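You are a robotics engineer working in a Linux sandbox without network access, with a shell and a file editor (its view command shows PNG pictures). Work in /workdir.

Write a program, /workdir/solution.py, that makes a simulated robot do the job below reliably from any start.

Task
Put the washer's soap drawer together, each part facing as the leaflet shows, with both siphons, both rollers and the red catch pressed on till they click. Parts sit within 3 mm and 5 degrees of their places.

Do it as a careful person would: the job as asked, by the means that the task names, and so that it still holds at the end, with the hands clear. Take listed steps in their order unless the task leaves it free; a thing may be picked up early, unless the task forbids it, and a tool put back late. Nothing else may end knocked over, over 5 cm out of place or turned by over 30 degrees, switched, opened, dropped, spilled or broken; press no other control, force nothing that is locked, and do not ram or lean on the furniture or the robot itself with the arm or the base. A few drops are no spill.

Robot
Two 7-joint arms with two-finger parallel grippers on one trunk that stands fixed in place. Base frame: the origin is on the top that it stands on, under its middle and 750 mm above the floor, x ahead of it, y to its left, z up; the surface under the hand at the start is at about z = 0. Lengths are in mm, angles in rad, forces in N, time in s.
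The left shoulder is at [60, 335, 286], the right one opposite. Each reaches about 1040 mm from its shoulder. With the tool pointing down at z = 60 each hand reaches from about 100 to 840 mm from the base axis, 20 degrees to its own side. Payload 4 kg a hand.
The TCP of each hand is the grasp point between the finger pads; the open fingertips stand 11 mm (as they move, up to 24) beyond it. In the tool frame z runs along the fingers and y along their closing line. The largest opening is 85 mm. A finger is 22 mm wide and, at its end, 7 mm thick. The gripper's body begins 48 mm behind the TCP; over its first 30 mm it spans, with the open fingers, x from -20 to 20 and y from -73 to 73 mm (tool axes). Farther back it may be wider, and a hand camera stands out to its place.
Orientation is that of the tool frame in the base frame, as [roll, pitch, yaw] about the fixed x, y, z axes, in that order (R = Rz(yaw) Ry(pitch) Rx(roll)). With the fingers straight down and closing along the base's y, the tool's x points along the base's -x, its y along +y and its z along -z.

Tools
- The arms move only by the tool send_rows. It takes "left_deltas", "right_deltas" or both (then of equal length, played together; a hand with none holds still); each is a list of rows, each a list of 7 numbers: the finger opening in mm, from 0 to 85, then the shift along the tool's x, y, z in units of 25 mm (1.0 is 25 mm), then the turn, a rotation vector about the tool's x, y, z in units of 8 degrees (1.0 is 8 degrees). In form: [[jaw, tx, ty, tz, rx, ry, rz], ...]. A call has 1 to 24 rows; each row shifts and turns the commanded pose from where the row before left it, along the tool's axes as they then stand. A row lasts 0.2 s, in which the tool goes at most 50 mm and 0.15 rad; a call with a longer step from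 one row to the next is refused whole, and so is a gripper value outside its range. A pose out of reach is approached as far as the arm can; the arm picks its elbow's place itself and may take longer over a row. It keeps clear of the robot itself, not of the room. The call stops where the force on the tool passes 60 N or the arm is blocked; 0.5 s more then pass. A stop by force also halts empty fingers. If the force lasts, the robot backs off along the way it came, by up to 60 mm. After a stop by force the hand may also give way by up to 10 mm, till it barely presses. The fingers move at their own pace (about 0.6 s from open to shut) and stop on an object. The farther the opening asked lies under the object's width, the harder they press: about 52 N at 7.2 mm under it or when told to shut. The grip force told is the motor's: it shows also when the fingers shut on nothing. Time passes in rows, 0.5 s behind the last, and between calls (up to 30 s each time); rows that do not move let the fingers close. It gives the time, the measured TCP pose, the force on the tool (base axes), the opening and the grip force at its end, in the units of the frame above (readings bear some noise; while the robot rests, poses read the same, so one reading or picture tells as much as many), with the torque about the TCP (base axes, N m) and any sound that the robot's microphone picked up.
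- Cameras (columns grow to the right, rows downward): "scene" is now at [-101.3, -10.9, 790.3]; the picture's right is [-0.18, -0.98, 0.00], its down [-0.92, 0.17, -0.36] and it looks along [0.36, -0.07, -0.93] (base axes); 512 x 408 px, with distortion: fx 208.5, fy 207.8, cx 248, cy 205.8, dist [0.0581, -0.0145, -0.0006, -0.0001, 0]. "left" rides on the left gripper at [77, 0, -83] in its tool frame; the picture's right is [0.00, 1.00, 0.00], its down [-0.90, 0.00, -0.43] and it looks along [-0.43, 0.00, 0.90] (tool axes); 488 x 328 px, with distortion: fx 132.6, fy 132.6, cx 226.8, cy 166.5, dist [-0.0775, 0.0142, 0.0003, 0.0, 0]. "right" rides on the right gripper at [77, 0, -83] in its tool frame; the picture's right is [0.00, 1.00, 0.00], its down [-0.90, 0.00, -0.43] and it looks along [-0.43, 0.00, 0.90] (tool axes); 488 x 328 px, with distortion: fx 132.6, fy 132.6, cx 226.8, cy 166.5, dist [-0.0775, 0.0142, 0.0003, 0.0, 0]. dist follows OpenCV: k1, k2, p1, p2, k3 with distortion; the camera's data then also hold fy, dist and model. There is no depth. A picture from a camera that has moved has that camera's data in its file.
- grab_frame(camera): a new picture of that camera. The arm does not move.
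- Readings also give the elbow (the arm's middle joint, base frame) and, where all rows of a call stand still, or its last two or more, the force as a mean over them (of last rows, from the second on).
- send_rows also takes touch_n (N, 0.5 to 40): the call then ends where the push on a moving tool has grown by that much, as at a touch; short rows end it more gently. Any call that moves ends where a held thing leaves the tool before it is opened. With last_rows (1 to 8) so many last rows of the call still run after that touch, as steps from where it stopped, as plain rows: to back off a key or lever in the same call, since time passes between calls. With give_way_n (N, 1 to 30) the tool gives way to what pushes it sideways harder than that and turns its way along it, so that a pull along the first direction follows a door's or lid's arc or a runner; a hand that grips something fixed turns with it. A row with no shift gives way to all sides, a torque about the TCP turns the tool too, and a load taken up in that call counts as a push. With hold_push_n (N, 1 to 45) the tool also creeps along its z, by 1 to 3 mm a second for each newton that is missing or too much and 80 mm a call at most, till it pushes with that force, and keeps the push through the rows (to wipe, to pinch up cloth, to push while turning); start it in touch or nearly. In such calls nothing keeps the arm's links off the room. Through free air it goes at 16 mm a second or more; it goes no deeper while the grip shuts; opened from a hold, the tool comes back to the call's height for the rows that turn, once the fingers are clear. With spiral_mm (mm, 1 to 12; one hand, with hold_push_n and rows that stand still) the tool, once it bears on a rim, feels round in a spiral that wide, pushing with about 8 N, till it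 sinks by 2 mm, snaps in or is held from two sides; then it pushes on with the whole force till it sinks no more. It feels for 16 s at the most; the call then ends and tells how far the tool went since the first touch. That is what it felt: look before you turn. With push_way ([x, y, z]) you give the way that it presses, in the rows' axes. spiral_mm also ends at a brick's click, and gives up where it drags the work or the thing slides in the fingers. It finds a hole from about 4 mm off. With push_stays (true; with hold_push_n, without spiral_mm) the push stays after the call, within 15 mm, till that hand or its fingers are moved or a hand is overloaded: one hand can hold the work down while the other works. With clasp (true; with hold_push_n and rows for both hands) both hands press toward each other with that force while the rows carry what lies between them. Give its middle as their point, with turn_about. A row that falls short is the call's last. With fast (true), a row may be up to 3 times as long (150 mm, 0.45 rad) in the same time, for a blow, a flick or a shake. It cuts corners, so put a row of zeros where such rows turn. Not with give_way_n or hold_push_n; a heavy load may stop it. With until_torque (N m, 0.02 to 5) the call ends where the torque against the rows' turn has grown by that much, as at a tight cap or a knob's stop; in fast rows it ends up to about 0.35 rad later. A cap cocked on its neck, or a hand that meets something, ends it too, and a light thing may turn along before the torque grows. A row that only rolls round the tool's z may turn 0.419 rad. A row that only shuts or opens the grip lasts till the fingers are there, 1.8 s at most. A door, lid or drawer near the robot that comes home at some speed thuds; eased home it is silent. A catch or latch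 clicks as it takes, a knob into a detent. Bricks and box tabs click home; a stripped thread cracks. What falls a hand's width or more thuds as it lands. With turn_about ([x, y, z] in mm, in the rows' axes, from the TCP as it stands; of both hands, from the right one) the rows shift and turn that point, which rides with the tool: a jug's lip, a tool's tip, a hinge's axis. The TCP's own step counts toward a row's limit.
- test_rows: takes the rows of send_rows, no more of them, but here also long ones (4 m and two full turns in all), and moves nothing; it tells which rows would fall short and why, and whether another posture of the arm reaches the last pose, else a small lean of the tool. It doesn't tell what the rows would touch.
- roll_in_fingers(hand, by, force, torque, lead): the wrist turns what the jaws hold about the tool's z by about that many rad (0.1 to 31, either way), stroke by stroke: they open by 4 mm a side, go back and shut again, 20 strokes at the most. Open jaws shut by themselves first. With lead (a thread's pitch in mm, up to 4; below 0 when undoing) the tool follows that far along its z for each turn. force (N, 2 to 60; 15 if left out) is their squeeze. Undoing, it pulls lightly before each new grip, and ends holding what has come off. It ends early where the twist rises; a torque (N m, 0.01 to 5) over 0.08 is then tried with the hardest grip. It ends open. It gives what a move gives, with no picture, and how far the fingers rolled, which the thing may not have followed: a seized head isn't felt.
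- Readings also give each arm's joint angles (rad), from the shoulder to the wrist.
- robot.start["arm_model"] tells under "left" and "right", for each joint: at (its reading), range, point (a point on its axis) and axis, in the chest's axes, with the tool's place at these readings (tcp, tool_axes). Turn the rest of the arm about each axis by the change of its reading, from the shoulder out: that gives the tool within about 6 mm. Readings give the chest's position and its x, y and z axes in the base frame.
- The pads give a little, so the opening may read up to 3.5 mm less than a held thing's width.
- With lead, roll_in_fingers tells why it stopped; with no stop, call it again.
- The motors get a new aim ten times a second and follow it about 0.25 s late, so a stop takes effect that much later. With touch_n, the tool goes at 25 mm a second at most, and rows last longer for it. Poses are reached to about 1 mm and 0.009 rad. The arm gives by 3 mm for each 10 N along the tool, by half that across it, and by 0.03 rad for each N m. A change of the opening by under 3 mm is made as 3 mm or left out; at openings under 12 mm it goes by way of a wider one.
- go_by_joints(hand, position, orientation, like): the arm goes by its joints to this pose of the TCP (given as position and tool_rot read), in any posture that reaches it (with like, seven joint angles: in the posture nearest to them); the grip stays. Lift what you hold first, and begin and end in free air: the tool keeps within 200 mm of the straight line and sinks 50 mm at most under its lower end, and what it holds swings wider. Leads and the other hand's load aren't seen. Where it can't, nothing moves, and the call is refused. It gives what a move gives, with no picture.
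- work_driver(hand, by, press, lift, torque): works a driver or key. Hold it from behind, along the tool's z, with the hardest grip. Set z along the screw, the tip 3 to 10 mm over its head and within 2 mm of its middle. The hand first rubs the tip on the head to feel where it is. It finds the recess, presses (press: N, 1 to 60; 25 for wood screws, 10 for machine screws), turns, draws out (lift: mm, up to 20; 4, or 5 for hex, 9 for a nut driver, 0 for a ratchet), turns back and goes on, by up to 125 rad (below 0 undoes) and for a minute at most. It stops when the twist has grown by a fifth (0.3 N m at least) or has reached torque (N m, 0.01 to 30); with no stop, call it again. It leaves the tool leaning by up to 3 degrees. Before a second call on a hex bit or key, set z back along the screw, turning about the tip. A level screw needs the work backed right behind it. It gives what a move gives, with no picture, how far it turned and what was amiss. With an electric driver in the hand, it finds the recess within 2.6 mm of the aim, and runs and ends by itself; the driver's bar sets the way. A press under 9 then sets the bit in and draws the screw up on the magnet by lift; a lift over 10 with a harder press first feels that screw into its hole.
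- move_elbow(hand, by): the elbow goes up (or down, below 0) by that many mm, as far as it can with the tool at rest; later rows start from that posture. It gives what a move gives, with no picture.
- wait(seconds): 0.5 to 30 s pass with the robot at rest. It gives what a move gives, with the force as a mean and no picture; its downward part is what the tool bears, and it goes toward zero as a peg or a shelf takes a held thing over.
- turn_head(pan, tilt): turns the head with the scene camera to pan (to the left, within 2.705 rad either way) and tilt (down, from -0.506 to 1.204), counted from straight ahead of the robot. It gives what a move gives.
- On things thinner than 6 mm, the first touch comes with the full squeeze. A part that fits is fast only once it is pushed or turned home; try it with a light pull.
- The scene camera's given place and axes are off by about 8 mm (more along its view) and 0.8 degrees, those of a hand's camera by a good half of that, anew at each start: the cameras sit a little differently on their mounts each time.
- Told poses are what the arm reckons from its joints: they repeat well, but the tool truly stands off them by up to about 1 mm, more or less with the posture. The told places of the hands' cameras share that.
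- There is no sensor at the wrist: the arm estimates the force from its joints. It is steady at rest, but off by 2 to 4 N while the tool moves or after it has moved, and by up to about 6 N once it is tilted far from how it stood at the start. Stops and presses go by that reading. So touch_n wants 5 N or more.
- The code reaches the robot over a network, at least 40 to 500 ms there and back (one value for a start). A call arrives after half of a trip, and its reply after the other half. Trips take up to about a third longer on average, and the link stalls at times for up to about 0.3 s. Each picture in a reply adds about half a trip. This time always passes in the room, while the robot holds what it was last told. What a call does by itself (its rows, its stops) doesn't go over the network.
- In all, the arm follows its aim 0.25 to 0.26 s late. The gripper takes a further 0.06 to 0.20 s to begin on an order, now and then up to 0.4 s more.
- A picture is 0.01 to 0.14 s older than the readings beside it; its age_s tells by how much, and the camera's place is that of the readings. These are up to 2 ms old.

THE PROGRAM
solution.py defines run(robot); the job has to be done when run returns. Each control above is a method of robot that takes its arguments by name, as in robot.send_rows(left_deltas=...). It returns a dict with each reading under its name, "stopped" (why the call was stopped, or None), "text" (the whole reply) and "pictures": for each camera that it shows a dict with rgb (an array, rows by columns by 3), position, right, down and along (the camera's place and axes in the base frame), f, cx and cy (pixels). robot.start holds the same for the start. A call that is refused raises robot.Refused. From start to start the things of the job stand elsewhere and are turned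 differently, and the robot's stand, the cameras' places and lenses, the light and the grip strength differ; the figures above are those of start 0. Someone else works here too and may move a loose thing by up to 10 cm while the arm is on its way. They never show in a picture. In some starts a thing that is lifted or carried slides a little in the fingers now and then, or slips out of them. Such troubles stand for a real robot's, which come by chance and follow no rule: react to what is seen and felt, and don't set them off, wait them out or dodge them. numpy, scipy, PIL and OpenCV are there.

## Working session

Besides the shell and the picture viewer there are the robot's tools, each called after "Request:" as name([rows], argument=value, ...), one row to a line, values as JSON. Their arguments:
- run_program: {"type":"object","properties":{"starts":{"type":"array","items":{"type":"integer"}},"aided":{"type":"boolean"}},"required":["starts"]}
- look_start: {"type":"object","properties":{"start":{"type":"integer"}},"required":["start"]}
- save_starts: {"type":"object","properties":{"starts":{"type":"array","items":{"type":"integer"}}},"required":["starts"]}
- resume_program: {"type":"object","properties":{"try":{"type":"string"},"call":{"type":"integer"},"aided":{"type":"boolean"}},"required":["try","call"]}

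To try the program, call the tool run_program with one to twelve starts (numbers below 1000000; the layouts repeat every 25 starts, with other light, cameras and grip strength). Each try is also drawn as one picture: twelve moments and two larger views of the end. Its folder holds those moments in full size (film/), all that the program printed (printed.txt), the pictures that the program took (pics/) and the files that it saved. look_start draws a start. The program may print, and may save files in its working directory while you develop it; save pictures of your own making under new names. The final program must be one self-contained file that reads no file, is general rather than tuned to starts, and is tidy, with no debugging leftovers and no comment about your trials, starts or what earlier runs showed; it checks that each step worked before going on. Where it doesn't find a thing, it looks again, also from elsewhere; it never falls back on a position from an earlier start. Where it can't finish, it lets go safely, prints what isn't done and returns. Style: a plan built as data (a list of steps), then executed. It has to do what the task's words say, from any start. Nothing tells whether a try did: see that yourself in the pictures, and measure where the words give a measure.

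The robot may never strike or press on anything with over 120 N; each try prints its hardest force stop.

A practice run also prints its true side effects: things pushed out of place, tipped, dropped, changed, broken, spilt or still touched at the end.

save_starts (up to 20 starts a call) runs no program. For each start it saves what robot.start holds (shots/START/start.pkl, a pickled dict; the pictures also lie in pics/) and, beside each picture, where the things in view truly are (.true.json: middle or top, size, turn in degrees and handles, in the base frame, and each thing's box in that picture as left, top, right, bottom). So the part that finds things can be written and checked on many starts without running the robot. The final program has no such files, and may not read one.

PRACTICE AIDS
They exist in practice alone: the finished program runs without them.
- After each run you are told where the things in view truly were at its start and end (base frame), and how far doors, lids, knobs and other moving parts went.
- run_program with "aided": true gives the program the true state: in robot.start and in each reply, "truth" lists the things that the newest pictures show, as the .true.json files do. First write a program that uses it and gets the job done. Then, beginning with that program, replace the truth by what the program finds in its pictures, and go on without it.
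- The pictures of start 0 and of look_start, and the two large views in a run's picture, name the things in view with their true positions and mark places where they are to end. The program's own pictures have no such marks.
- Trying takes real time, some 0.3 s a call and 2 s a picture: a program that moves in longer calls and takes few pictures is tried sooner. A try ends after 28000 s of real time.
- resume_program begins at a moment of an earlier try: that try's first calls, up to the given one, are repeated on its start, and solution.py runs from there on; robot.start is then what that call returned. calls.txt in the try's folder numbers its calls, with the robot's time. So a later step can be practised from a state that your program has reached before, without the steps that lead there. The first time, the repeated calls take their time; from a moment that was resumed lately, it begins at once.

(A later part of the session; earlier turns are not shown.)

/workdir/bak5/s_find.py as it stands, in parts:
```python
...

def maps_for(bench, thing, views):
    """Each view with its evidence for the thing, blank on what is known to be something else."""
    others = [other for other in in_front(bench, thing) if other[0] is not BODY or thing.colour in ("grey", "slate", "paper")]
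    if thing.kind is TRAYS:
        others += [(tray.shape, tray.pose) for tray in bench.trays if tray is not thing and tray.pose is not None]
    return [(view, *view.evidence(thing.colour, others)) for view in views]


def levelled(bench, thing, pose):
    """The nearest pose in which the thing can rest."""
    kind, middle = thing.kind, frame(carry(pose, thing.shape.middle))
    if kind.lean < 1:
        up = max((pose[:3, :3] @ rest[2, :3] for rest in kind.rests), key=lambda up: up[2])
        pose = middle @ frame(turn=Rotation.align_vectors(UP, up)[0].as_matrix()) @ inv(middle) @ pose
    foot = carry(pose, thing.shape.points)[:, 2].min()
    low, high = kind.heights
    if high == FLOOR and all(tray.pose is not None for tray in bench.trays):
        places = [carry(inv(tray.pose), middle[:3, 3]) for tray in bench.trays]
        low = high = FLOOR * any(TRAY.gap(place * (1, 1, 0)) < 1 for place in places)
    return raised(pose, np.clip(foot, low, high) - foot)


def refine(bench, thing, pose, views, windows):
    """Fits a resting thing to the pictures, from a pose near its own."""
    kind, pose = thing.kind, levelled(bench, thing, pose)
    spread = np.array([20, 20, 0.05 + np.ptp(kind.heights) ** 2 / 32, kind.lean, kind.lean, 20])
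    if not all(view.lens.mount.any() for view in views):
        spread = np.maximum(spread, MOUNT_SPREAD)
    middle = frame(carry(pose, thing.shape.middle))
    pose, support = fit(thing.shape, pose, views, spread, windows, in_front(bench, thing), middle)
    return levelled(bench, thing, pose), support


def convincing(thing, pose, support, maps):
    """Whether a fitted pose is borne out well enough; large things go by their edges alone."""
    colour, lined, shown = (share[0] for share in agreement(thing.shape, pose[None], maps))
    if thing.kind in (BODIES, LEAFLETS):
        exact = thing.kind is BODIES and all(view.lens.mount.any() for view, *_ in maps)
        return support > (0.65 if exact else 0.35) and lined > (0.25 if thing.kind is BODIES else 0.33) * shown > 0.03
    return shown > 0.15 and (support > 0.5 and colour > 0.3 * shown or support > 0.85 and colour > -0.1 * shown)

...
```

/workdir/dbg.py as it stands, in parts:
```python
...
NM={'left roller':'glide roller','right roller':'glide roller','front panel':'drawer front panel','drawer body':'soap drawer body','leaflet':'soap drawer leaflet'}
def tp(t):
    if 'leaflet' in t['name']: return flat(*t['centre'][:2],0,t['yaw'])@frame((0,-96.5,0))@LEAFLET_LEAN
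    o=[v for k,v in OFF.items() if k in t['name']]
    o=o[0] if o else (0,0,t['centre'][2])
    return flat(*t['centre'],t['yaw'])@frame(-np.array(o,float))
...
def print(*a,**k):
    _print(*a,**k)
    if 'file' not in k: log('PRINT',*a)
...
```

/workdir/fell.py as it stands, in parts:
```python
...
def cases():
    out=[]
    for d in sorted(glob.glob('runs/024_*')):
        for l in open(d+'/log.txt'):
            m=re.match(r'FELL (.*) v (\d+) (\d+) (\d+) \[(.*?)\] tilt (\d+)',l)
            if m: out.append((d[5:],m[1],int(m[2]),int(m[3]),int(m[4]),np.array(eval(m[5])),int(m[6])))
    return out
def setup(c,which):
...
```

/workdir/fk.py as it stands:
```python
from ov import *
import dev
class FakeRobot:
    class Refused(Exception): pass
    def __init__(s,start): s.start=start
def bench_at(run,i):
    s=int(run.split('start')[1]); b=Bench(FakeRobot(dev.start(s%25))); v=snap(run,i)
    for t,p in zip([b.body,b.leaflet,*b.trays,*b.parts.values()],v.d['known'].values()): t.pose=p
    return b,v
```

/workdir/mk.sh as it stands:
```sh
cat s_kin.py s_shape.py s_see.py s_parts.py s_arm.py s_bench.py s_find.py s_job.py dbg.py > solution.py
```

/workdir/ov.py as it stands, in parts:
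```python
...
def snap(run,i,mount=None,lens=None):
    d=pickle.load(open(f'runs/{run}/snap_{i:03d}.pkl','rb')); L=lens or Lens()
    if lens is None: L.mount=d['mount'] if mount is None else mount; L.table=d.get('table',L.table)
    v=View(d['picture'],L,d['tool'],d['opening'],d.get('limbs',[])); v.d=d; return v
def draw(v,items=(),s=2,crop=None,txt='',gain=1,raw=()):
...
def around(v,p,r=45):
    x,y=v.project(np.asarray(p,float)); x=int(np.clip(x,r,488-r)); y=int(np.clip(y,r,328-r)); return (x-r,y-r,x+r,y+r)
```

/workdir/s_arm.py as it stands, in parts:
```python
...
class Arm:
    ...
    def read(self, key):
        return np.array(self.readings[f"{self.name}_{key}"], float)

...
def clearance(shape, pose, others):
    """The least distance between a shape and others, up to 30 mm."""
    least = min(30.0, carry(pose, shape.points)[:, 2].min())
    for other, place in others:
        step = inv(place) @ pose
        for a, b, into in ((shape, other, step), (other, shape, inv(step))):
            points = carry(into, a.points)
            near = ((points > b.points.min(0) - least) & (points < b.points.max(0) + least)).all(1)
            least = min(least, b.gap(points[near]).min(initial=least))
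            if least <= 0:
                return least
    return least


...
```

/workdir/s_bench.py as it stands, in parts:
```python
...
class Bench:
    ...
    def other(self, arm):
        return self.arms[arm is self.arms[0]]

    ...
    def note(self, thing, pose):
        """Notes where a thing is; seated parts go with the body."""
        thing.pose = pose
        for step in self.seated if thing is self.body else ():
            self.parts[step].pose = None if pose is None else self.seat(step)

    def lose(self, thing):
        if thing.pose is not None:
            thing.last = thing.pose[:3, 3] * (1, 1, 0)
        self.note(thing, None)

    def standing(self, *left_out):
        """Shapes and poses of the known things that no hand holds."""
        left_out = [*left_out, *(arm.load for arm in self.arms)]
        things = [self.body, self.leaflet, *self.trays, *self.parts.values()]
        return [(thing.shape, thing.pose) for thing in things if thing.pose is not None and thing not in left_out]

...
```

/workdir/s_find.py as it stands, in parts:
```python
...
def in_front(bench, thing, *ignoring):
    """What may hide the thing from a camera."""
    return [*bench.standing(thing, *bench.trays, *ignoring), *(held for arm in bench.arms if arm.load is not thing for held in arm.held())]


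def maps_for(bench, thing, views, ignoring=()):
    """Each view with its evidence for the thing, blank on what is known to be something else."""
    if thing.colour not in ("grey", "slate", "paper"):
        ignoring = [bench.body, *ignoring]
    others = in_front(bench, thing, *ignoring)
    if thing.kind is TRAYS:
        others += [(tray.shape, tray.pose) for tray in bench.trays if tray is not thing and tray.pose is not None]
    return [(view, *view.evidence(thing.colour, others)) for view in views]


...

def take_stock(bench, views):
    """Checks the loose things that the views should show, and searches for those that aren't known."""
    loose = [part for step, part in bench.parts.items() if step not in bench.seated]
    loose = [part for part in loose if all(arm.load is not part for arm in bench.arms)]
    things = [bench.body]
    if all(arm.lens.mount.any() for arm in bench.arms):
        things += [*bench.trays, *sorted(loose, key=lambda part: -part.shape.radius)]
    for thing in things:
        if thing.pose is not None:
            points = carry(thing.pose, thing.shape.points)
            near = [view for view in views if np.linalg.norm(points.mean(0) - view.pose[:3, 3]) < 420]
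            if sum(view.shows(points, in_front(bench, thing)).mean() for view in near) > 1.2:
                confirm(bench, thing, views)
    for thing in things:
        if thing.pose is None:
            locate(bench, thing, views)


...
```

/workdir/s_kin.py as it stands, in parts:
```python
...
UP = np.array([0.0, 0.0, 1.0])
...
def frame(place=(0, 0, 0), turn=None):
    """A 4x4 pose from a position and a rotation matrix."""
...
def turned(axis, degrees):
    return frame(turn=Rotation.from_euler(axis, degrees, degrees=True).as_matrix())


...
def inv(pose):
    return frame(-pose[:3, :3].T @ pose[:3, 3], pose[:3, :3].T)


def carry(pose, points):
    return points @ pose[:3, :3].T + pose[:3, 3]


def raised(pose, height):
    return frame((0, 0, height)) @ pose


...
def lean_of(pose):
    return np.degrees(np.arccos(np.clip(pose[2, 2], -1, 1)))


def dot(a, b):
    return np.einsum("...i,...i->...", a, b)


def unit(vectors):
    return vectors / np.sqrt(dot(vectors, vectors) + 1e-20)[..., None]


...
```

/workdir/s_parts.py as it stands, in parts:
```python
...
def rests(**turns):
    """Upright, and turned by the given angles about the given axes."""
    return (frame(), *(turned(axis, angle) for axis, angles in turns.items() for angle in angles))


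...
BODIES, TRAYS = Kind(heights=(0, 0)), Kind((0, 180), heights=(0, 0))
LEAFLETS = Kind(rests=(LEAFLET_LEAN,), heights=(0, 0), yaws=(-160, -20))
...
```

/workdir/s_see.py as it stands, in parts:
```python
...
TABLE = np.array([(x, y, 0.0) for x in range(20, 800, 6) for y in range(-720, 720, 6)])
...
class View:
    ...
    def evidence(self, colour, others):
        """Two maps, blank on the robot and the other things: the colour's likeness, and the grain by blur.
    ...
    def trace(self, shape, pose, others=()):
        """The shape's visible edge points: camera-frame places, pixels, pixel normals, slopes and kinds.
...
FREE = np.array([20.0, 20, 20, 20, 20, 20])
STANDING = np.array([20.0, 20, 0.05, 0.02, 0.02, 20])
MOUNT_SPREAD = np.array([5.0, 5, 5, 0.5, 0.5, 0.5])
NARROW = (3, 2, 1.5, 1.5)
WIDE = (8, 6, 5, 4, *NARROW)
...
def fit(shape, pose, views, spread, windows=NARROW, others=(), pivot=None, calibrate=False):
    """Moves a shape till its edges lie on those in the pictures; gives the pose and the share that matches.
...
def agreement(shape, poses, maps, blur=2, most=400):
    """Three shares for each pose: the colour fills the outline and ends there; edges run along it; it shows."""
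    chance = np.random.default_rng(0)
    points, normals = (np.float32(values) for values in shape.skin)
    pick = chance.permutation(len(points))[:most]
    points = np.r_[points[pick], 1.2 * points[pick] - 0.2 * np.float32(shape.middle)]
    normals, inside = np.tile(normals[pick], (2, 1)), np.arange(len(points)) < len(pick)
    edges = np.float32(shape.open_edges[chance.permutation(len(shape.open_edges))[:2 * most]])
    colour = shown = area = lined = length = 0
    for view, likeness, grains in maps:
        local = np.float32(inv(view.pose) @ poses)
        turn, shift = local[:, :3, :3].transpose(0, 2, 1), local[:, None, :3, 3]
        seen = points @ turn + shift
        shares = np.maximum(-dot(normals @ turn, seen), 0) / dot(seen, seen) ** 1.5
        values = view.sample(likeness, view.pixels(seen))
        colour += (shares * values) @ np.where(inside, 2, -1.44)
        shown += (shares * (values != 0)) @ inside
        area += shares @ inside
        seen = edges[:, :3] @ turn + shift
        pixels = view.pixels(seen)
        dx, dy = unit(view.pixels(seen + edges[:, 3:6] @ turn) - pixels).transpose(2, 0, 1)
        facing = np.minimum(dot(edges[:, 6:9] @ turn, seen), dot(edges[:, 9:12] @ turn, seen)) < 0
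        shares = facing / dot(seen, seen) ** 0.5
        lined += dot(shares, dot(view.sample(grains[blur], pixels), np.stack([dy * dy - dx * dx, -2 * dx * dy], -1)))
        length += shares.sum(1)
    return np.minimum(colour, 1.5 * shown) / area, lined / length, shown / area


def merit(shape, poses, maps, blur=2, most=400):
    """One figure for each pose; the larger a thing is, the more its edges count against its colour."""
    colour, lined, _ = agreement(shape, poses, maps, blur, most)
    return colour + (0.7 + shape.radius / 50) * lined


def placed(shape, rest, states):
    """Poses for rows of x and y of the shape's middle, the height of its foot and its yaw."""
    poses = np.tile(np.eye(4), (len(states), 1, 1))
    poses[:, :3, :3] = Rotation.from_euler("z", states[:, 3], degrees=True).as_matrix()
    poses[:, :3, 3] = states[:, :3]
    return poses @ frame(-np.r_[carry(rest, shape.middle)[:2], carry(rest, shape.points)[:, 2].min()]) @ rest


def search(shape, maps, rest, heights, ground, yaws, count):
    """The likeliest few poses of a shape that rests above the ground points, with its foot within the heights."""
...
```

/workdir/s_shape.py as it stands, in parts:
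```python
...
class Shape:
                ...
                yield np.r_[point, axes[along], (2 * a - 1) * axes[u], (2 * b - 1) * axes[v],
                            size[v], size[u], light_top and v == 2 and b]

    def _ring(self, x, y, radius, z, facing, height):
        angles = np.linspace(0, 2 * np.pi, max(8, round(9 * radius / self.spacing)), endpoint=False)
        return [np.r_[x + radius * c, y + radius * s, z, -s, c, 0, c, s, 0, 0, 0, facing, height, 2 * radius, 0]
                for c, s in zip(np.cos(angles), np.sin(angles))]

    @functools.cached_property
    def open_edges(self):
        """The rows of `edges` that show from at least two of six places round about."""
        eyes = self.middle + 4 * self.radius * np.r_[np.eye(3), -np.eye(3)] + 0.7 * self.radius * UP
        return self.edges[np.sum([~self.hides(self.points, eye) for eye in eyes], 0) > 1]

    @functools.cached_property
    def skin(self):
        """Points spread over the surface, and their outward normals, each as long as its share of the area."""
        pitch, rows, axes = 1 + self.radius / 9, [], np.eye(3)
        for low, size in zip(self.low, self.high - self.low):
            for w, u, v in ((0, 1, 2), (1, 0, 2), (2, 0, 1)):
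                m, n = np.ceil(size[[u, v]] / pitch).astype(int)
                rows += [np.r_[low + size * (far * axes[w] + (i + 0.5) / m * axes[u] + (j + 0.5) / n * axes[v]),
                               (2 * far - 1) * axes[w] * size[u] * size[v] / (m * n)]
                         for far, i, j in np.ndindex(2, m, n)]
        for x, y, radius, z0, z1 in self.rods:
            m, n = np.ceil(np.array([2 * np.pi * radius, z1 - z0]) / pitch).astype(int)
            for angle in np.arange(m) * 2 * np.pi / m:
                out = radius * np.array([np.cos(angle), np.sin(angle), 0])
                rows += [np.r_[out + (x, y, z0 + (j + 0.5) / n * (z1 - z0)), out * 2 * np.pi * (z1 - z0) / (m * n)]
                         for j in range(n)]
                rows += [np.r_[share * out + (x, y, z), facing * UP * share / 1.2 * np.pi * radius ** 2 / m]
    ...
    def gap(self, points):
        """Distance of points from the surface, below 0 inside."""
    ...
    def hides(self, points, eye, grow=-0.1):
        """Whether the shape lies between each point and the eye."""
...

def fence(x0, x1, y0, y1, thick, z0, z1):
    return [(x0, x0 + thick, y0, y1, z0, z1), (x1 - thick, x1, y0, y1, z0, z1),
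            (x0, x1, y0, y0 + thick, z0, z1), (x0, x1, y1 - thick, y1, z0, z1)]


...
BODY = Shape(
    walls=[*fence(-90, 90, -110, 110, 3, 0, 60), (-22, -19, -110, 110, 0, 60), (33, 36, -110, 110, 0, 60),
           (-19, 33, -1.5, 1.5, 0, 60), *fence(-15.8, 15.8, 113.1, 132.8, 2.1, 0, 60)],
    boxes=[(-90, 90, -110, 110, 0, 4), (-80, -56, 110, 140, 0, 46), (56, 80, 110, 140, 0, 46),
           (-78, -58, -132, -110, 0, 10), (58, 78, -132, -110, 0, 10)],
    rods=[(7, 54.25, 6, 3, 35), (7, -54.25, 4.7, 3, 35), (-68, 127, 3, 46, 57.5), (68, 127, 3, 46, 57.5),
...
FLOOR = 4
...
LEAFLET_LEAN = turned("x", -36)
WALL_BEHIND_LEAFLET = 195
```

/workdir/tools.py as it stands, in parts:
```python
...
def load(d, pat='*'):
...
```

```bash
cd /workdir && diff -q bak5/s_find.py s_find.py; grep -n "upset" s_*.py | head
awk '/\|/' f1a.txt | cut -c1-150; cat > f2.py <<'EOF'
from fell import *
for c in cases():
    if c[6]==90 and ('siphon' in c[1] or 'roller' in c[1]):
        print(c[0][9:],c[1],[ (round(snap(c[0],i).d['t']), min([t for t in snap(c[0],i).d['truth'] if NM.get(c[1],c[1]) in t['name']] or [dict(centre=[0,0,0])],key=lambda t:np.linalg.norm(t['centre']-c[5]))['centre'][:2]) for i in range(c[2]-1,c[4]+1)])
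EOF
OMP_NUM_THREADS=1 python f2.py | sed 's/\.0//g'
```

```text
Files bak5/s_find.py and s_find.py differ
s_find.py:66:    if kind.lean < 1 or thing.upset:
s_find.py:71:    if (high == FLOOR or thing.upset) and all(tray.pose is not None for tray in bench.trays):
s_find.py:83:    spread = STANDING if thing.upset else np.array([20, 20, 0.05 + np.ptp(kind.heights) ** 2 / 32, kind.lean, kind.lean, 20])
s_parts.py:103:    upset: bool = False             # whether it may lie in any way
 0 wide gate      t 90 z  2  A d  4.9 dt   0 s1.00 c 1.40 l0.73 sh1.00 m2.64 |    d  0.9 dt   0 s0.90 c 1.33 l0.73 sh1.00 m2.55
 0 right roller   t  0 z  7    d135.4 dt   0 s0.99 c 1.04 l0.70 sh0.93 m1.60 |    d135.4 dt   0 s0.99 c 1.04 l0.70 sh0.93 m1.60
 1 softener cover t 12 z 21  A d 16.7 dt 155 s0.99 c 1.50 l0.76 sh1.00 m2.92 |  A d  1.2 dt   1 s0.98 c 1.50 l0.74 sh1.00 m2.89
 1 left roller    t  0 z  7    d  5.2 dt   0 s0.55 c 0.73 l0.38 sh1.00 m1.10 |    d  5.2 dt   0 s0.55 c 0.73 l0.38 sh1.00 m1.10
 1 right roller   t141 z 13  A d  3.4 dt 121 s0.95 c 1.19 l0.52 sh1.00 m1.69 |    d  1.2 dt  51 s0.73 c 0.90 l0.29 sh1.00 m1.19
 1 release catch  t 56 z  7    d  9.0 dt  34 s0.77 c 0.68 l0.45 sh1.00 m1.20 |    d  6.8 dt   0 s0.56 c 0.77 l0.36 sh1.00 m1.18
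 1 front panel    t  2 z 45    d  4.1 dt 178 s0.72 c 1.15 l0.70 sh1.00 m3.22 |  A d  1.3 dt   0 s0.90 c 1.22 l0.67 sh1.00 m3.19
11 left roller    t 90 z 12  A d  2.5 dt  67 s0.71 c 0.91 l0.40 sh0.90 m1.17 |  A d  2.3 dt  67 s0.68 c 0.93 l0.40 sh0.90 m1.19
11 right roller   t 21 z 15    d  4.2 dt  21 s0.91 c 1.11 l0.63 sh1.00 m1.73 |  A d  1.5 dt  12 s0.96 c 1.18 l0.59 sh1.00 m1.75
12 left roller    t  0 z  7  A d  4.8 dt   4 s0.98 c 1.37 l0.69 sh1.00 m2.04 |    d  1.8 dt   0 s0.97 c 1.20 l0.67 sh1.00 m1.85
 3 right roller   t  0 z  7    d 71.2 dt   0 s1.00 c 1.30 l0.71 sh1.00 m1.99 |    d 71.2 dt   0 s1.00 c 1.30 l0.71 sh1.00 m1.99
 5 bleach cover   t  5 z 21  A d 16.2 dt 169 s1.00 c 1.24 l0.75 sh0.96 m2.54 |  A d  1.8 dt   1 s0.84 c 1.12 l0.67 sh0.95 m2.24
 5 wide gate      t  0 z 42    d175.1 dt  90 s0.96 c 1.28 l0.63 sh1.00 m2.34 |    d174.9 dt   0 s0.18 c 0.75 l0.08 sh1.00 m0.88
 5 left roller    t 90 z 12    d119.4 dt   0 s0.57 c 0.68 l0.66 sh1.00 m1.32 |  A d  0.8 dt  72 s0.56 c 0.71 l0.27 sh0.92 m0.90
 5 right roller   t  0 z 11    d169.3 dt   0 s1.00 c 1.25 l0.79 sh1.00 m2.02 |    d169.3 dt   0 s1.00 c 1.25 l0.79 sh1.00 m2.02
 5 release catch  t  0 z 19    d266.3 dt 180 s0.95 c 0.68 l0.34 sh0.98 m1.05 | HA d239.8 dt  94 s0.34 c-0.30 l0.36 sh1.00 m0.12
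 5 front panel    t  0 z 41 HA d295.8 dt 180 s0.81 c 0.88 l0.61 sh0.93 m2.50 |  A d194.4 dt   5 s0.44 c 0.66 l0.32 sh0.59 m0.94
 6 softener sipho t 90 z 14    d 10.8 dt   0 s0.56 c 0.23 l0.67 sh1.00 m1.00 |    d  9.1 dt   0 s0.46 c 0.34 l0.66 sh1.00 m1.09
 6 bleach siphon  t 90 z 10  A d 15.3 dt  88 s0.75 c 0.63 l0.25 sh1.00 m0.91 |    d  8.3 dt   0 s0.44 c 0.52 l0.45 sh1.00 m1.04
 6 wide gate      t 90 z  6    d  4.0 dt   0 s0.89 c 1.32 l0.73 sh1.00 m2.54 |  A d  0.9 dt   2 s0.97 c 1.31 l0.71 sh1.00 m2.50
 6 right roller   t  0 z  7    d 55.8 dt   0 s0.99 c 0.98 l0.71 sh1.00 m1.68 |    d 55.8 dt   0 s0.99 c 0.98 l0.71 sh1.00 m1.68
 6 front panel    t 98 z 24  A d 19.7 dt   1 s0.96 c 1.27 l0.65 sh0.96 m3.05 |  A d  0.8 dt   0 s0.88 c 1.11 l0.64 sh0.95 m2.86
 8 right roller   t 90 z 12    d 46.9 dt  90 s0.96 c 0.76 l0.43 sh1.00 m1.18 |    d 46.1 dt   0 s0.72 c 0.78 l0.63 sh1.00 m1.40
 8 front panel    t 49 z 38 HA d174.6 dt  42 s0.76 c 1.09 l0.61 sh1.00 m2.88 |  A d  3.9 dt   7 s0.55 c 0.98 l0.54 sh0.91 m2.33
1 bleach siphon [(268, [326, 34]), (273, [326, 34]), (280, [326, 34]), (287, [326, 34]), (287, [326, 34]), (302, [326, 34]), (310, [326, 34]), (316, [326, 34]), (316, [326, 34])]
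11 softener siphon [(184, [348, 104]), (200, [348, 104]), (207, [348, 104]), (214, [348, 104]), (214, [348, 104]), (227, [348, 104]), (234, [348, 104]), (241, [348, 104]), (241, [348, 104])]
11 left roller [(650, [523, -179]), (656, [523, -179]), (663, [523, -179]), (670, [523, -179]), (670, [523, -179]), (684, [523, -179]), (691, [523, -179]), (698, [523, -179]), (698, [523, -179])]
12 softener siphon [(184, [427, 185]), (200, [427, 185]), (207, [427, 185]), (214, [427, 185]), (214, [427, 185]), (228, [427, 185]), (235, [427, 185]), (242, [427, 185]), (242, [427, 185])]
12 bleach siphon [(271, [395, 55]), (287, [395, 55]), (294, [395, 55]), (301, [395, 55]), (301, [395, 55]), (314, [395, 55]), (322, [395, 55]), (329, [395, 55]), (329, [395, 55])]
5 left roller [(732, [475, -100]), (742, [475, -100]), (749, [475, -100]), (757, [475, -100]), (757, [475, -100]), (771, [475, -100]), (778, [475, -100]), (786, [475, -100]), (786, [475, -100])]
6 softener siphon [(169, [336, -47]), (171, [336, -47]), (179, [336, -47]), (187, [336, -47]), (187, [336, -47]), (201, [336, -47]), (209, [336, -47]), (217, [336, -47]), (217, [336, -47])]
6 bleach siphon [(255, [273, 13]), (262, [273, 13]), (270, [273, 13]), (278, [273, 13]), (278, [273, 13]), (295, [273, 13]), (303, [273, 13]), (311, [273, 13]), (311, [273, 13])]
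8 right roller [(642, [304, -226]), (659, [304, -226]), (666, [304, -226]), (673, [304, -226]), (673, [304, -226]), (687, [304, -226]), (694, [304, -226]), (701, [304, -226]), (701, [304, -226])]
```

```bash
cd /workdir && cat > f3.py <<'EOF'
from fell import *
import sys
out=pickle.load(open('f1_near.pkl','rb')); ims=[]
for c,t,rows in out:
    if c[6] in(90,141) and ('bleach siphon' in c[1] or 'roller' in c[1]):
        bench,step,thing,views,t=setup(c,'near')
        b=min(rows,key=lambda r:r['d']+r['dt']/5)
        ims.append(np.vstack([draw(v,[(thing.shape,b['pose'])],s=4,crop=around(v,t['centre'],24),txt=f"{c[0][9:]} t{t['tilt']}" if k==0 else '') for k,v in enumerate((views*3)[:3])]))
cv2.imwrite('o.png',np.hstack(ims))
EOF
OMP_NUM_THREADS=1 python f3.py
```

```text
(no output)
```

View /workdir/o.png

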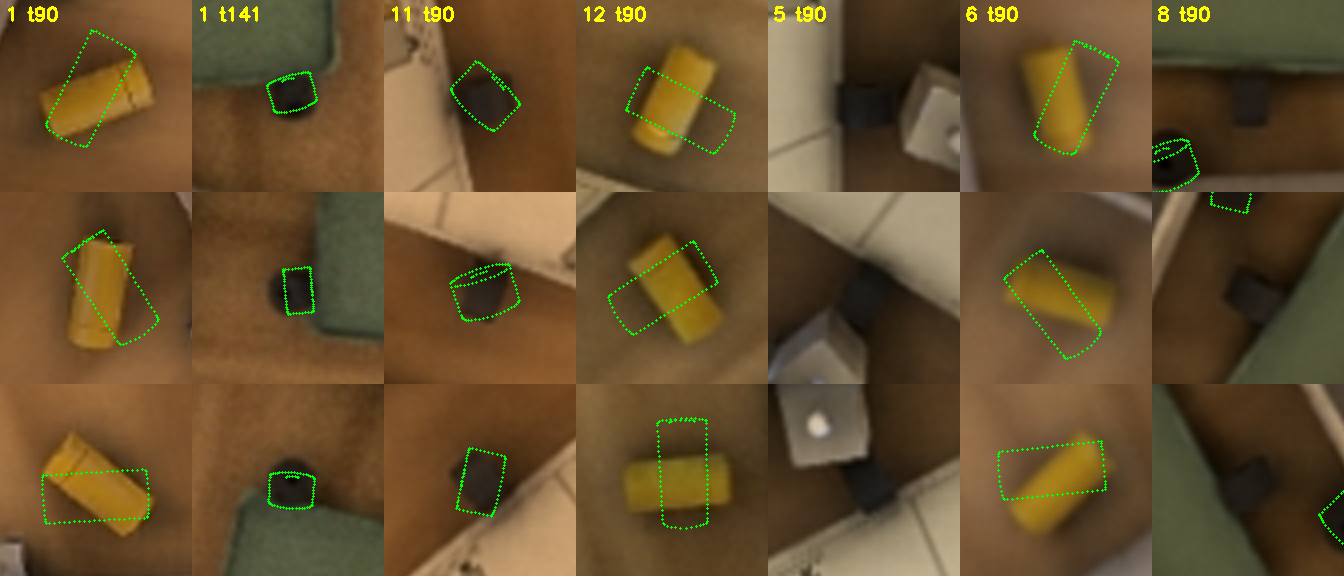

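```bash
cd /workdir && cat > ed.py <<'EOF'
def sub(f,a,b):
    s=open(f).read(); assert s.count(a)==1,(f,a,s.count(a)); open(f,'w').write(s.replace(a,b))
def between(f,a,b,new):
    s=open(f).read(); i=s.index(a); j=s.index(b,i+1) if b else len(s); open(f,'w').write(s[:i]+new+s[j:])
EOF
python - <<'EOF'
from ed import *
between('s_shape.py','    @functools.cached_property\n    def open_edges','    @functools.cached_property\n    def skin','''    @functools.cached_property
    def open_edges(self):
        """The rows of `edges` that show from at least two of six places round about.

        A plain rod also has lines along its side, without a second face.
        """
        eyes = self.middle + 4 * self.radius * np.r_[np.eye(3), -np.eye(3)] + 0.7 * self.radius * UP
        rows = list(self.edges[np.sum([~self.hides(self.points, eye) for eye in eyes], 0) > 1])
        angles = np.linspace(0, 2 * np.pi, 16, endpoint=False)
        for x, y, radius, z0, z1 in () if len(self.low) else self.rods:
            rows += [np.r_[x + radius * c, y + radius * s, z, UP, c, s, np.zeros(7)]
                     for c, s in zip(np.cos(angles), np.sin(angles)) for z in np.arange(z0 + 1, z1, self.spacing)]
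        return np.array(rows)

''')
sub('s_see.py','''        facing = np.minimum(dot(edges[:, 6:9] @ turn, seen), dot(edges[:, 9:12] @ turn, seen)) < 0
''','''        side, cap = (dot(faces @ turn, unit(seen)) for faces in (edges[:, 6:9], edges[:, 9:12]))
        facing = np.where(edges[:, 9:12].any(1), np.minimum(side, cap) < 0, np.abs(side) < 0.2)
''')
sub('s_bench.py','''            thing.last = thing.pose[:3, 3] * (1, 1, 0)
''','''            thing.last = thing.pose[:3, 3] * (1, 1, 0)
        thing.upset = bool(thing.kind.pinches)
''')
between('s_find.py','def maps_for(','def take_stock(','''def maps_for(bench, thing, views):
    """Each view with its evidence for the thing, blank on what is known to be something else.

    A part that has fallen may lie on top of others; then only those of its own colour are blanked.
    """
    ignoring = [] if thing.colour in ("grey", "slate", "paper") else [bench.body]
    if thing.upset:
        ignoring = [bench.body, *(part for part in bench.parts.values() if part.colour != thing.colour
                                  and not {part.colour, thing.colour} <= {"grey", "slate", "black"})]
    others = in_front(bench, thing, *ignoring)
    if thing.kind is TRAYS:
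        others += [(tray.shape, tray.pose) for tray in bench.trays if tray is not thing and tray.pose is not None]
    return [(view, *view.evidence(thing.colour, others)) for view in views]


def about_middle(thing, pose, turn):
    """The pose turned about the thing's middle, in the base's axes."""
    middle = frame(carry(pose, thing.shape.middle))
    return middle @ turn @ inv(middle) @ pose


def nearest_up(kind, pose):
    """Of the directions that point up when a thing rests, the one that does so most nearly in this pose."""
    return max(((pose @ turned("z", turn))[:3, :3] @ rest[2, :3] for rest in kind.rests for turn in kind.alike), key=lambda up: up[2])


def levelled(bench, thing, pose):
    """The nearest pose in which the thing can rest."""
    kind = thing.kind
    if kind.lean < 1 or thing.upset:
        pose = about_middle(thing, pose, frame(turn=Rotation.align_vectors(UP, nearest_up(kind, pose))[0].as_matrix()))
    low, high = kind.heights
    if (high == FLOOR or thing.upset) and all(tray.pose is not None for tray in bench.trays):
        middle = carry(pose, thing.shape.middle) * (1, 1, 0)
        low = high = FLOOR * any(base.pose is not None and base.shape.gap(carry(inv(base.pose), middle)) < 1
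                                 for base in (*bench.trays, bench.body))
    foot = foot_of(thing.shape, pose)
    return raised(pose, np.clip(foot, low, high) - foot)


def refine(bench, thing, pose, views, windows):
    """Fits a resting thing to the pictures, from a pose near its own."""
    kind, pose = thing.kind, levelled(bench, thing, pose)
    spread = STANDING if thing.upset else np.array([20, 20, 0.05 + np.ptp(kind.heights) ** 2 / 32, kind.lean, kind.lean, 20])
    if not all(view.lens.mount.any() for view in views):
        spread = np.maximum(spread, MOUNT_SPREAD)
    pose, support = fit(thing.shape, pose, views, spread, windows, in_front(bench, thing), frame(carry(pose, thing.shape.middle)))
    return levelled(bench, thing, pose), support


def best_fall(bench, thing, guesses, views, maps):
    """The best fit of a part that rests in one of its ways or is propped on something; guesses are (pose, odds)."""
    shape, others, fits = thing.shape, in_front(bench, thing), []
    for (guess, odds), windows in itertools.product(guesses, (NARROW, WIDE[1:])):
        fits.append((*refine(bench, thing, guess, views, windows), odds))
        pose, support = fit(shape, guess, views, FREE, windows, others)
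        propped = any(other.gap(carry(inv(place) @ pose, shape.points)).min() < 4 for other, place in bench.standing(thing))
        if propped and nearest_up(thing.kind, pose)[2] > 0.9 and foot_of(shape, pose) > -3:
            fits.append((pose, support, odds - 0.12))
    poses, supports, odds = (np.array(column) for column in zip(*fits))
    counts = np.array([sum(len(view.trace(shape, pose, others)[0]) for view in views) for pose in poses])
    best = (merit(shape, poses, maps) + 2 * (supports - 0.4) * counts / counts.max(initial=1) + odds).argmax()
    return poses[best], supports[best]


def convincing(thing, pose, support, maps):
    """Whether a fitted pose is borne out well enough; large things go by their edges alone."""
    colour, lined, shown = (share[0] for share in agreement(thing.shape, pose[None], maps))
    if thing.kind in (BODIES, LEAFLETS):
        exact = thing.kind is BODIES and all(view.lens.mount.any() for view, *_ in maps)
        return support > (0.65 if exact else 0.35) and lined > (0.25 if thing.kind is BODIES else 0.33) * shown > 0.03
    least = 0.65 if thing.upset else 0.5
    return shown > 0.15 and (support > least and colour > 0.3 * shown or support > 0.85 and colour > -0.1 * shown)


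def locate(bench, thing, views):
    """Searches the views for a thing, and notes its pose if they show it."""
    kind, shape = thing.kind, thing.shape
    maps, ground = maps_for(bench, thing, views), TABLE
    if thing is bench.leaflet:
        ground = ground[np.abs(np.linalg.norm(ground - bench.body.pose[:3, 3], axis=1) - 310) < 120]
    elif bench.leaflet.pose is not None:
        x, y, _ = carry(LEAFLET_LEAN @ inv(bench.leaflet.pose), ground).T
        ground = ground[y < np.where(np.abs(x) < 210, 0, WALL_BEHIND_LEAFLET)]
    poses = search(shape, maps, kind.rests[0], kind.heights, ground, kind.yaws, 5)
    if len(kind.alike) == 1 and kind.yaws == (0, 360):
        poses += [about_middle(thing, pose, turned("z", 180)) for pose in poses[:2]]
    if thing.upset:
        layers = [((0, 12), ground, 3)]
        if bench.body.pose is not None:
            layers.append(((40, 60), TABLE[BODY.gap(carry(inv(bench.body.pose), TABLE)) < 15], 1))
        poses += [pose for rest in kind.rests for heights, under, count in layers
                  for pose in search(shape, maps, rest, heights, under, kind.yaws, count)]
        pose, support = best_fall(bench, thing, [(pose, 0) for pose in poses], views, maps)
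    else:
        fits = [refine(bench, thing, pose, views, WIDE[1:]) for pose in poses]
        merits = merit(shape, np.array([pose for pose, _ in fits]), maps) + [support for _, support in fits]
        pose, support = fits[merits.argmax()]
    if convincing(thing, pose, support, maps):
        bench.note(thing, pose)


def confirm(bench, thing, views):
    """Refines a thing's pose from views that show it; loses it if it isn't there. Tells whether it still is."""
    maps = maps_for(bench, thing, views)
    if thing.upset:
        end_over_end = frame(thing.shape.middle) @ turned("x", 180) @ frame(-thing.shape.middle)
        pose, support = best_fall(bench, thing, [(thing.pose, 0), (thing.pose @ end_over_end, -0.1)], views, maps)
    else:
        pose, support = max((refine(bench, thing, thing.pose, views, windows) for windows in (NARROW, WIDE)), key=lambda fit: fit[1])
    if convincing(thing, pose, support, maps):
        bench.note(thing, pose)
    else:
        bench.lose(thing)
    return thing.pose is not None


''')
sub('s_shape.py','def fence(','''def foot_of(shape, pose):
    return carry(pose, shape.points)[:, 2].min()


def fence(''')
sub('s_arm.py','min(30.0, carry(pose, shape.points)[:, 2].min())','min(30.0, foot_of(shape, pose))')
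sub('s_see.py','carry(rest, shape.points)[:, 2].min()]','foot_of(shape, rest)]')
EOF
cat > f4.py <<'EOF'
from fell import *
import sys,ov
part=int(sys.argv[1]); pat=sys.argv[2] if len(sys.argv)>2 else ''
last={}
_c=ov.convincing
def conv(thing,pose,support,maps):
    ok=_c(thing,pose,support,maps); c,l,s=(x[0] for x in agreement(thing.shape,pose[None],maps)); last.update(pose=pose,s=support,c=c/max(s,.01),l=l/max(s,.01),ok=ok); return ok
ov.convincing=conv
SKIP=[('5',n) for n in('wide gate','right roller','release catch','front panel')]
for k,c in enumerate([c for c in cases() if re.search(pat,c[0][9:]+' '+c[1]) and (c[0][9:],c[1]) not in SKIP]):
    if k%2!=part: continue
    line=f"{c[0][9:]:>2} {c[1][:14]:14} t{c[6]:3d} z{c[5][2]:3.0f}"; pose=None; bad=False; t0=time.time()
    for which in('far','near'):
        r=setup(c,which)
        if r is None: continue
        bench,step,thing,views,t=r; thing.pose=pose; thing.upset=True
        if 'roller' in c[1]:
            o=[u for u in views[0].d['truth'] if 'roller' in u['name'] and np.linalg.norm(u['centre']-c[5])>9]
            for p in bench.parts.values():
                if p is not thing and 'roller' in p.name and p.pose is None and o: p.pose=tp(o[0])
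        if pose is not None: confirm(bench,thing,views)
        re_=thing.pose is None
        if re_: locate(bench,thing,views)
        pose=thing.pose; q=last['pose']; d=np.linalg.norm(carry(q,thing.shape.middle)-t['centre']); dt=abs(lean_of(q)-t['tilt'])
        if 'roller' in c[1]: dt=min(dt,abs(lean_of(q)-180+t['tilt']))
        line+=f" | {'L' if re_ else 'c'} {'ok' if last['ok'] else 'NO'} d{d:5.1f} dt{dt:4.0f} s{last['s']:.2f} c{last['c']:5.2f} l{last['l']:.2f}"
        bad=d>3 or dt>4 or not last['ok']
    print(line,f"{time.time()-t0:.0f}s",'<<<' if bad else '',flush=True)
EOF
time (OMP_NUM_THREADS=1 python f4.py 0 > f1a.txt 2>&1 & OMP_NUM_THREADS=1 python f4.py 1 > f1b.txt 2>&1; wait); cat f1a.txt f1b.txt | wc -l;  cat f1a.txt f1b.txt | grep -E "<<<|NO|Error|line|siphon|s0\.[67]"
```

```text
61
 1 bleach siphon  t 90 z 10 | L ok d  1.4 dt   0 s0.97 c 0.85 l0.54 | c ok d  0.9 dt   0 s0.92 c 0.85 l0.64 7s 
 1 right roller   t141 z 13 | L ok d  3.2 dt  15 s0.93 c 1.21 l0.50 | c ok d  3.3 dt  15 s0.91 c 1.09 l0.44 5s <<<
11 bleach siphon  t  0 z 24 | L ok d  0.7 dt   0 s0.95 c 1.08 l0.55 | c ok d  0.8 dt   0 s1.00 c 1.08 l0.58 6s 
11 front panel    t 90 z 60 | L ok d  0.6 dt   0 s0.90 c 1.08 l0.63 | L NO d 17.9 dt   0 s0.59 c 0.93 l0.67 20s <<<
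12 bleach siphon  t 90 z 10 | L ok d  1.2 dt   0 s0.90 c 0.78 l0.62 | c ok d  1.2 dt   0 s0.90 c 0.77 l0.67 7s 
12 narrow gate    t 94 z  5 | L ok d  3.1 dt   4 s0.90 c 1.02 l0.52 | c ok d  3.1 dt   4 s0.95 c 1.10 l0.60 5s <<<
12 front panel    t 90 z 60 | L ok d  0.8 dt   0 s0.90 c 0.97 l0.59 | L ok d 60.0 dt  90 s0.72 c 0.92 l0.42 16s <<<
 5 bleach siphon  t  0 z 24 | L ok d  0.8 dt   0 s0.95 c 1.06 l0.53 | c ok d  0.7 dt   0 s0.97 c 1.00 l0.56 7s 
 5 left roller    t 90 z 12 | L ok d 94.0 dt   3 s0.85 c 0.66 l0.59 | c ok d 95.4 dt  10 s0.87 c 0.75 l0.60 5s <<<
 6 bleach siphon  t 90 z 10 | L ok d  0.6 dt   0 s0.94 c 0.89 l0.48 | c ok d  0.7 dt   0 s0.88 c 0.89 l0.57 6s 
 8 right roller   t 90 z 12 | L NO d  4.7 dt  69 s0.62 c 0.77 l0.29 | L NO d  4.9 dt   0 s0.60 c 0.73 l0.20 9s <<<
 8 front panel    t 49 z 38 | L ok d175.9 dt  43 s0.74 c 1.15 l0.67 9s <<<
 1 left roller    t  0 z  7 | L ok d  0.3 dt   0 s0.90 c 0.61 l0.27 | c ok d  1.2 dt  17 s0.87 c 0.64 l0.39 5s <<<
 1 release catch  t 56 z  7 | L ok d  9.1 dt  34 s0.77 c 0.68 l0.45 | c ok d 13.2 dt  32 s0.84 c 0.71 l0.41 9s <<<
11 left roller    t 90 z 12 | L ok d  2.1 dt  66 s0.70 c 0.92 l0.23 | L ok d  0.3 dt   0 s0.92 c 0.93 l0.28 9s 
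12 release catch  t 90 z 12 | L ok d  2.4 dt   0 s0.78 c 0.78 l0.40 | c ok d  1.5 dt   0 s0.78 c 0.76 l0.42 9s 
 3 release catch  t 90 z 12 | L ok d  0.5 dt   0 s0.79 c 0.79 l0.20 | c ok d  0.9 dt   0 s0.74 c 0.71 l0.35 10s 
 5 softener sipho t180 z 24 | L ok d  2.2 dt   4 s0.74 c 0.54 l0.29 | L ok d  1.3 dt   0 s0.76 c 0.31 l0.53 13s 
 8 left roller    t180 z  7 | L NO d129.8 dt  86 s0.52 c 0.73 l0.46 | L ok d  1.1 dt   0 s0.98 c 0.67 l0.33 8s 
real	3m40.573s
user	6m52.941s
sys	0m6.247s
```

```bash
cd /workdir && cat > f5.py <<'EOF'
from fell import *
import sys,ov
last={}
_c=ov.convincing
def conv(thing,pose,support,maps):
    last.update(pose=pose,s=support); return _c(thing,pose,support,maps)
ov.convincing=conv
ims=[]
for pat in sys.argv[1:]:
    which,pat=pat.split(':')
    c=[c for c in cases() if re.fullmatch(pat,c[0][9:]+' '+c[1])][0]
    bench,step,thing,views,t=setup(c,which); thing.pose=None; thing.upset=True
    locate(bench,thing,views); q=last['pose']; r=72 if 'panel' in pat else 36
    ims.append(np.vstack([draw(v,[(thing.shape,q)],s=216//2//r*2 if r==36 else 1,crop=around(v,carry(q,thing.shape.middle),r if r==36 else 108),txt=f"{pat[:9]} {last['s']:.2f}" if k==0 else '',gain=1.4) for k,v in enumerate((views*3)[:3])]))
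    ims[-1]=cv2.resize(ims[-1],(260,780),interpolation=cv2.INTER_CUBIC)
cv2.imwrite('o.png',np.hstack(ims))
EOF
OMP_NUM_THREADS=1 python f5.py "near:11 front panel" "near:12 front panel" "far:5 left roller" "near:8 right roller" "near:1 release catch" "near:5 softener siphon"
```

```text
(no output)
```

View /workdir/o.png

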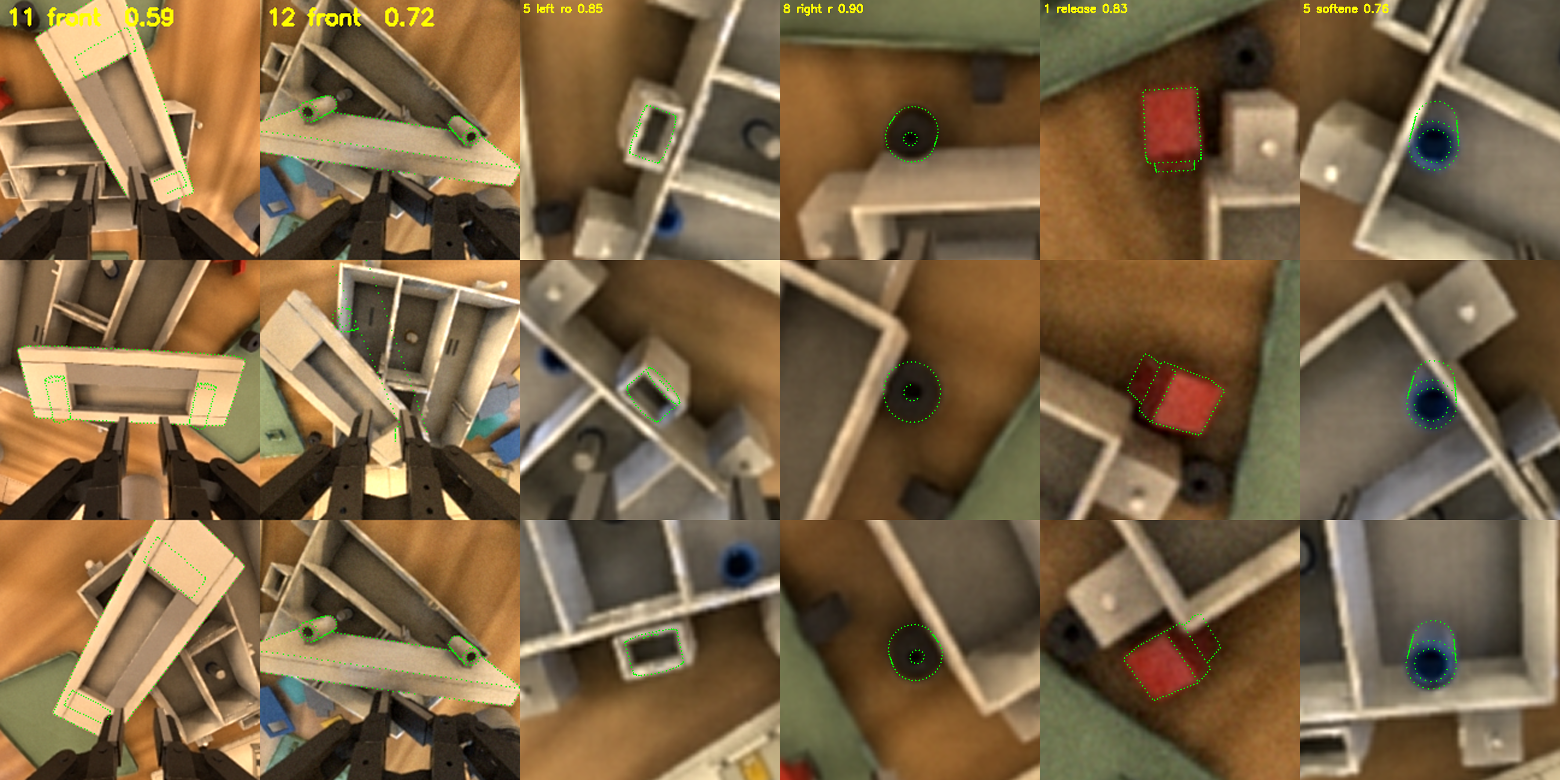

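```bash
cd /workdir && grep -n -m3 -B3 -A14 "left the tool" runs/022_start25/log.txt | cut -c1-260 | head -30; echo ......; grep -n -E "bleach cover" runs/022_start31/log.txt | cut -c1-220 | head -30; echo; grep -n -B6 -A3 "make way" runs/022_start38/log.txt | cut -c1-200 | head -50
```

```text
222-[464 c185]    l  at [434.3 275.4 184.8] F [ 2.1  1.1 -2.7] w 4.1 g 47.3 
223-[464 c185] took left Hold(width=4, pinch=(0, 0, 67), depth=16, closing=0, cost=0) tilt 0 detour False
224-[464 c185] >> insert narrow gate left
225:[471 c186]    lJ  at [411.2  20.3 188.5] F [ 1.7 -0.1 -2.5] w 0.0 g 41.0 ['heard: thud', 'stopped (left hand): the held thing left the tool; the commanded pose is now the measured one']
226-[471 c186] PRINT narrow gate: the left arm is blocked: it met something
227-[471 c186] >> set_down left
228-[479 c187]    lJ  at [205.6  29.7 185. ] F [ 1.3  1.9 -0.6] w 0.0 g 40.5 
229-[481 c188]    l  at [205.6  29.7 184.9] F [ 1.3  2.1 -0.6] w 12.8 g 0.1 
230-[481 c188] >> look_round
231-[482 c189]    lJ  at [217.   29.1 200.1] F [ 2.1  0.8 -1.8] w 12.8 g 0.1 
232-[482 c190]   ~~MOVED narrow gate [436.0, 276.0, 42.0] -100.0 0 -> [397.0, -3.0, 2.0] -33.0 90 [0.0, 4.0]
233-[490 c191]    lJ  at [200.5  40.4 200. ] F [ 2.9 -1.  -1.2] w 12.8 g 0.1 
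234-[497 c193]    lJ  at [198.1  19.8 199.6] F [ 1.1  0.1 -1.8] w 12.8 g 0.1 
235-[497 c194] confirm drawer body ok v[54, 55, 56] sup 0.96 col 1.42 lin 0.73 shown 0.55 [ 252.4 -138.8    0.  -106.8    0. ] err [ 0.2 -0.8  0.  -0.   0.   0.2] tilt 0
236-[497 c194] confirm tray ok v[54, 55, 56] sup 0.75 col 1.50 lin 0.91 shown 0.67 [ 329.6  248.3    0.  -100.4    0. ] err [ 1.  -1.2  0.   0.  -0.  -0.4] tilt 0
237-[497 c194] locate narrow gate NO v[54, 55, 56] sup 0.60 col 0.15 lin 0.65 shown 0.54 [ 506.7 -738.5    0.   -77.6    0. ] err [ 492.6 -557.1   35.5   -0.    -0.   -44.6] tilt 90 <<<<
238-[497 c194] >> look_round
239-[513 c195]    lJ  at [341.6   2.1 200. ] F [0.7 1.  0. ] w 12.8 g 0.0 
......
34:[122 c29] locate bleach cover ok v[4, 6, 8] sup 0.86 col 1.12 lin 0.60 shown 0.77 [ 378.1  176.8   11.4 -155.6    2.9] err [-0.9  0.7 -0.6 -0.7 -2.9  0.4] tilt 1
146:[332 c118] >> take bleach cover
147:[332 c118] PRINT bleach cover: no hand can bring the bleach cover to its seat
148:[332 c118] >> take bleach cover
149:[332 c118] PRINT bleach cover: no hand can bring the bleach cover to its seat
150:[332 c118] >> take bleach cover
151:[332 c118] PRINT bleach cover: no hand can bring the bleach cover to its seat
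152:[332 c118] >> take bleach cover
153:[332 c118] PRINT bleach cover: no hand can bring the bleach cover to its seat
154:[332 c118] >> take bleach cover
155:[332 c118] PRINT bleach cover: no hand can bring the bleach cover to its seat
156:[332 c118] >> take bleach cover
157:[332 c118] PRINT bleach cover: no hand can bring the bleach cover to its seat
158:[332 c118] >> take bleach cover
159:[332 c118] PRINT bleach cover: no hand can bring the bleach cover to its seat
160:[332 c118] >> take bleach cover
161:[332 c118] PRINT bleach cover: no hand can bring the bleach cover to its seat
376:[632 c293] >> take bleach cover
379:[648 c297] confirm bleach cover ok v[82, 83] sup 0.96 col 1.29 lin 0.78 shown 0.99 [ 378.4  176.5   12.  -155.7    1.2] err [-1.1  1.   0.  -0.5 -1.1  0.3] tilt 1
382:[654 c300] confirm bleach cover ok v[82, 83, 84] sup 0.94 col 1.44 lin 0.85 shown 0.84 [ 378.4  176.5   11.9 -155.7    0.9] err [-1.   1.1 -0.1 -0.4 -0.8  0.3] tilt 1
389:[661 c305] >> insert bleach cover left
392:[678 c308] inhand bleach cover [-0.7 -0.5 -0.2] tilt 0
395:[683 c310] inhand bleach cover [-0.6  0.   0.4] tilt 0
413:[700 c326] seatcheck bleach cover ok v[87, 88] shown 0.35 s0 0.84 err [-1.3  0.6  0.  -0.   0.   0.6] tilt 0
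430:[732 c333] seatcheck bleach cover ok v[89, 90, 91] shown 0.25 s0 0.84 err [-1.3  0.9  0.  -0.   0.   0.7] tilt 0
435:[732 c335] FINAL bleach cover [2.2 0.8 0.  0.  0.  0.  0. ]

104-[242 c84]    r  at [ 324.5 -197.2  102.2] F [-1.3 -0.5  0.3] w 27.6 g 0.0 
105-[244 c85]    r  at [ 324.3 -197.   185.3] F [-0.1 -0.1 -0.5] w 27.6 g 0.1 
106-[244 c86] >> check_seats
107-[244 c86] confirm drawer body ok v[28, 29] sup 0.96 col 1.16 lin 0.82 shown 0.79 [ 324.4 -141.4    0.   -10.8    0. ] err [ 0.1  0.6  0.  -0.  -0.   0.2] tilt 0
108-[244 c86] seatcheck bleach siphon ok v[28, 29] shown 0.74 s0 0.97 err [-0.9  0.5  0.  -0.  -0.  -0. ] tilt 0
109-[244 c86] >> take softener cover
110:[244 c86] PRINT softener cover: the right arm is blocked: the other one can't make way
111-[244 c86] >> take softener cover
112-[250 c87]    lJ  at [ 75.4 126.6 134.5] F [ 0.9  0.  -0.4] w 27.6 g 0.1 
113-[252 c89]    l  at [178.  179.2 135.6] F [ 0.3  0.7 -0.8] w 24.8 g 0.1 
--
180-[359 c148]    r  at [ 327.9 -195.7  134. ] F [-0.2 -0.8 -1.1] w 20.8 g 0.0 
181-[360 c149]    r  at [ 327.6 -195.6  185.2] F [ 0.6 -0.5 -0.6] w 20.8 g 0.1 
182-[360 c150] >> check_seats
183-[360 c150] confirm drawer body ok v[42, 43] sup 0.92 col 1.50 lin 0.93 shown 0.47 [ 329.7 -141.4    0.   -10.5    0. ] err [ 0.3  0.6  0.  -0.  -0.   0.5] tilt 0
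184-[360 c150] seatcheck bleach cover ok v[42, 43] shown 0.35 s0 0.91 err [ 0.5  1.1  0.  -0.  -0.   0.5] tilt 0
185-[360 c150] >> take wide gate
186:[360 c150] PRINT wide gate: the right arm is blocked: the other one can't make way
187-[360 c150] >> take wide gate
188-[365 c151]    lJ  at [224.3  77.2 134.7] F [-2.4  0.  -0.1] w 20.8 g 0.1 
189-[367 c153]    l  at [330.1 185.7 134.6] F [-0.4  0.   0.2] w 17.6 g 0.1 
```

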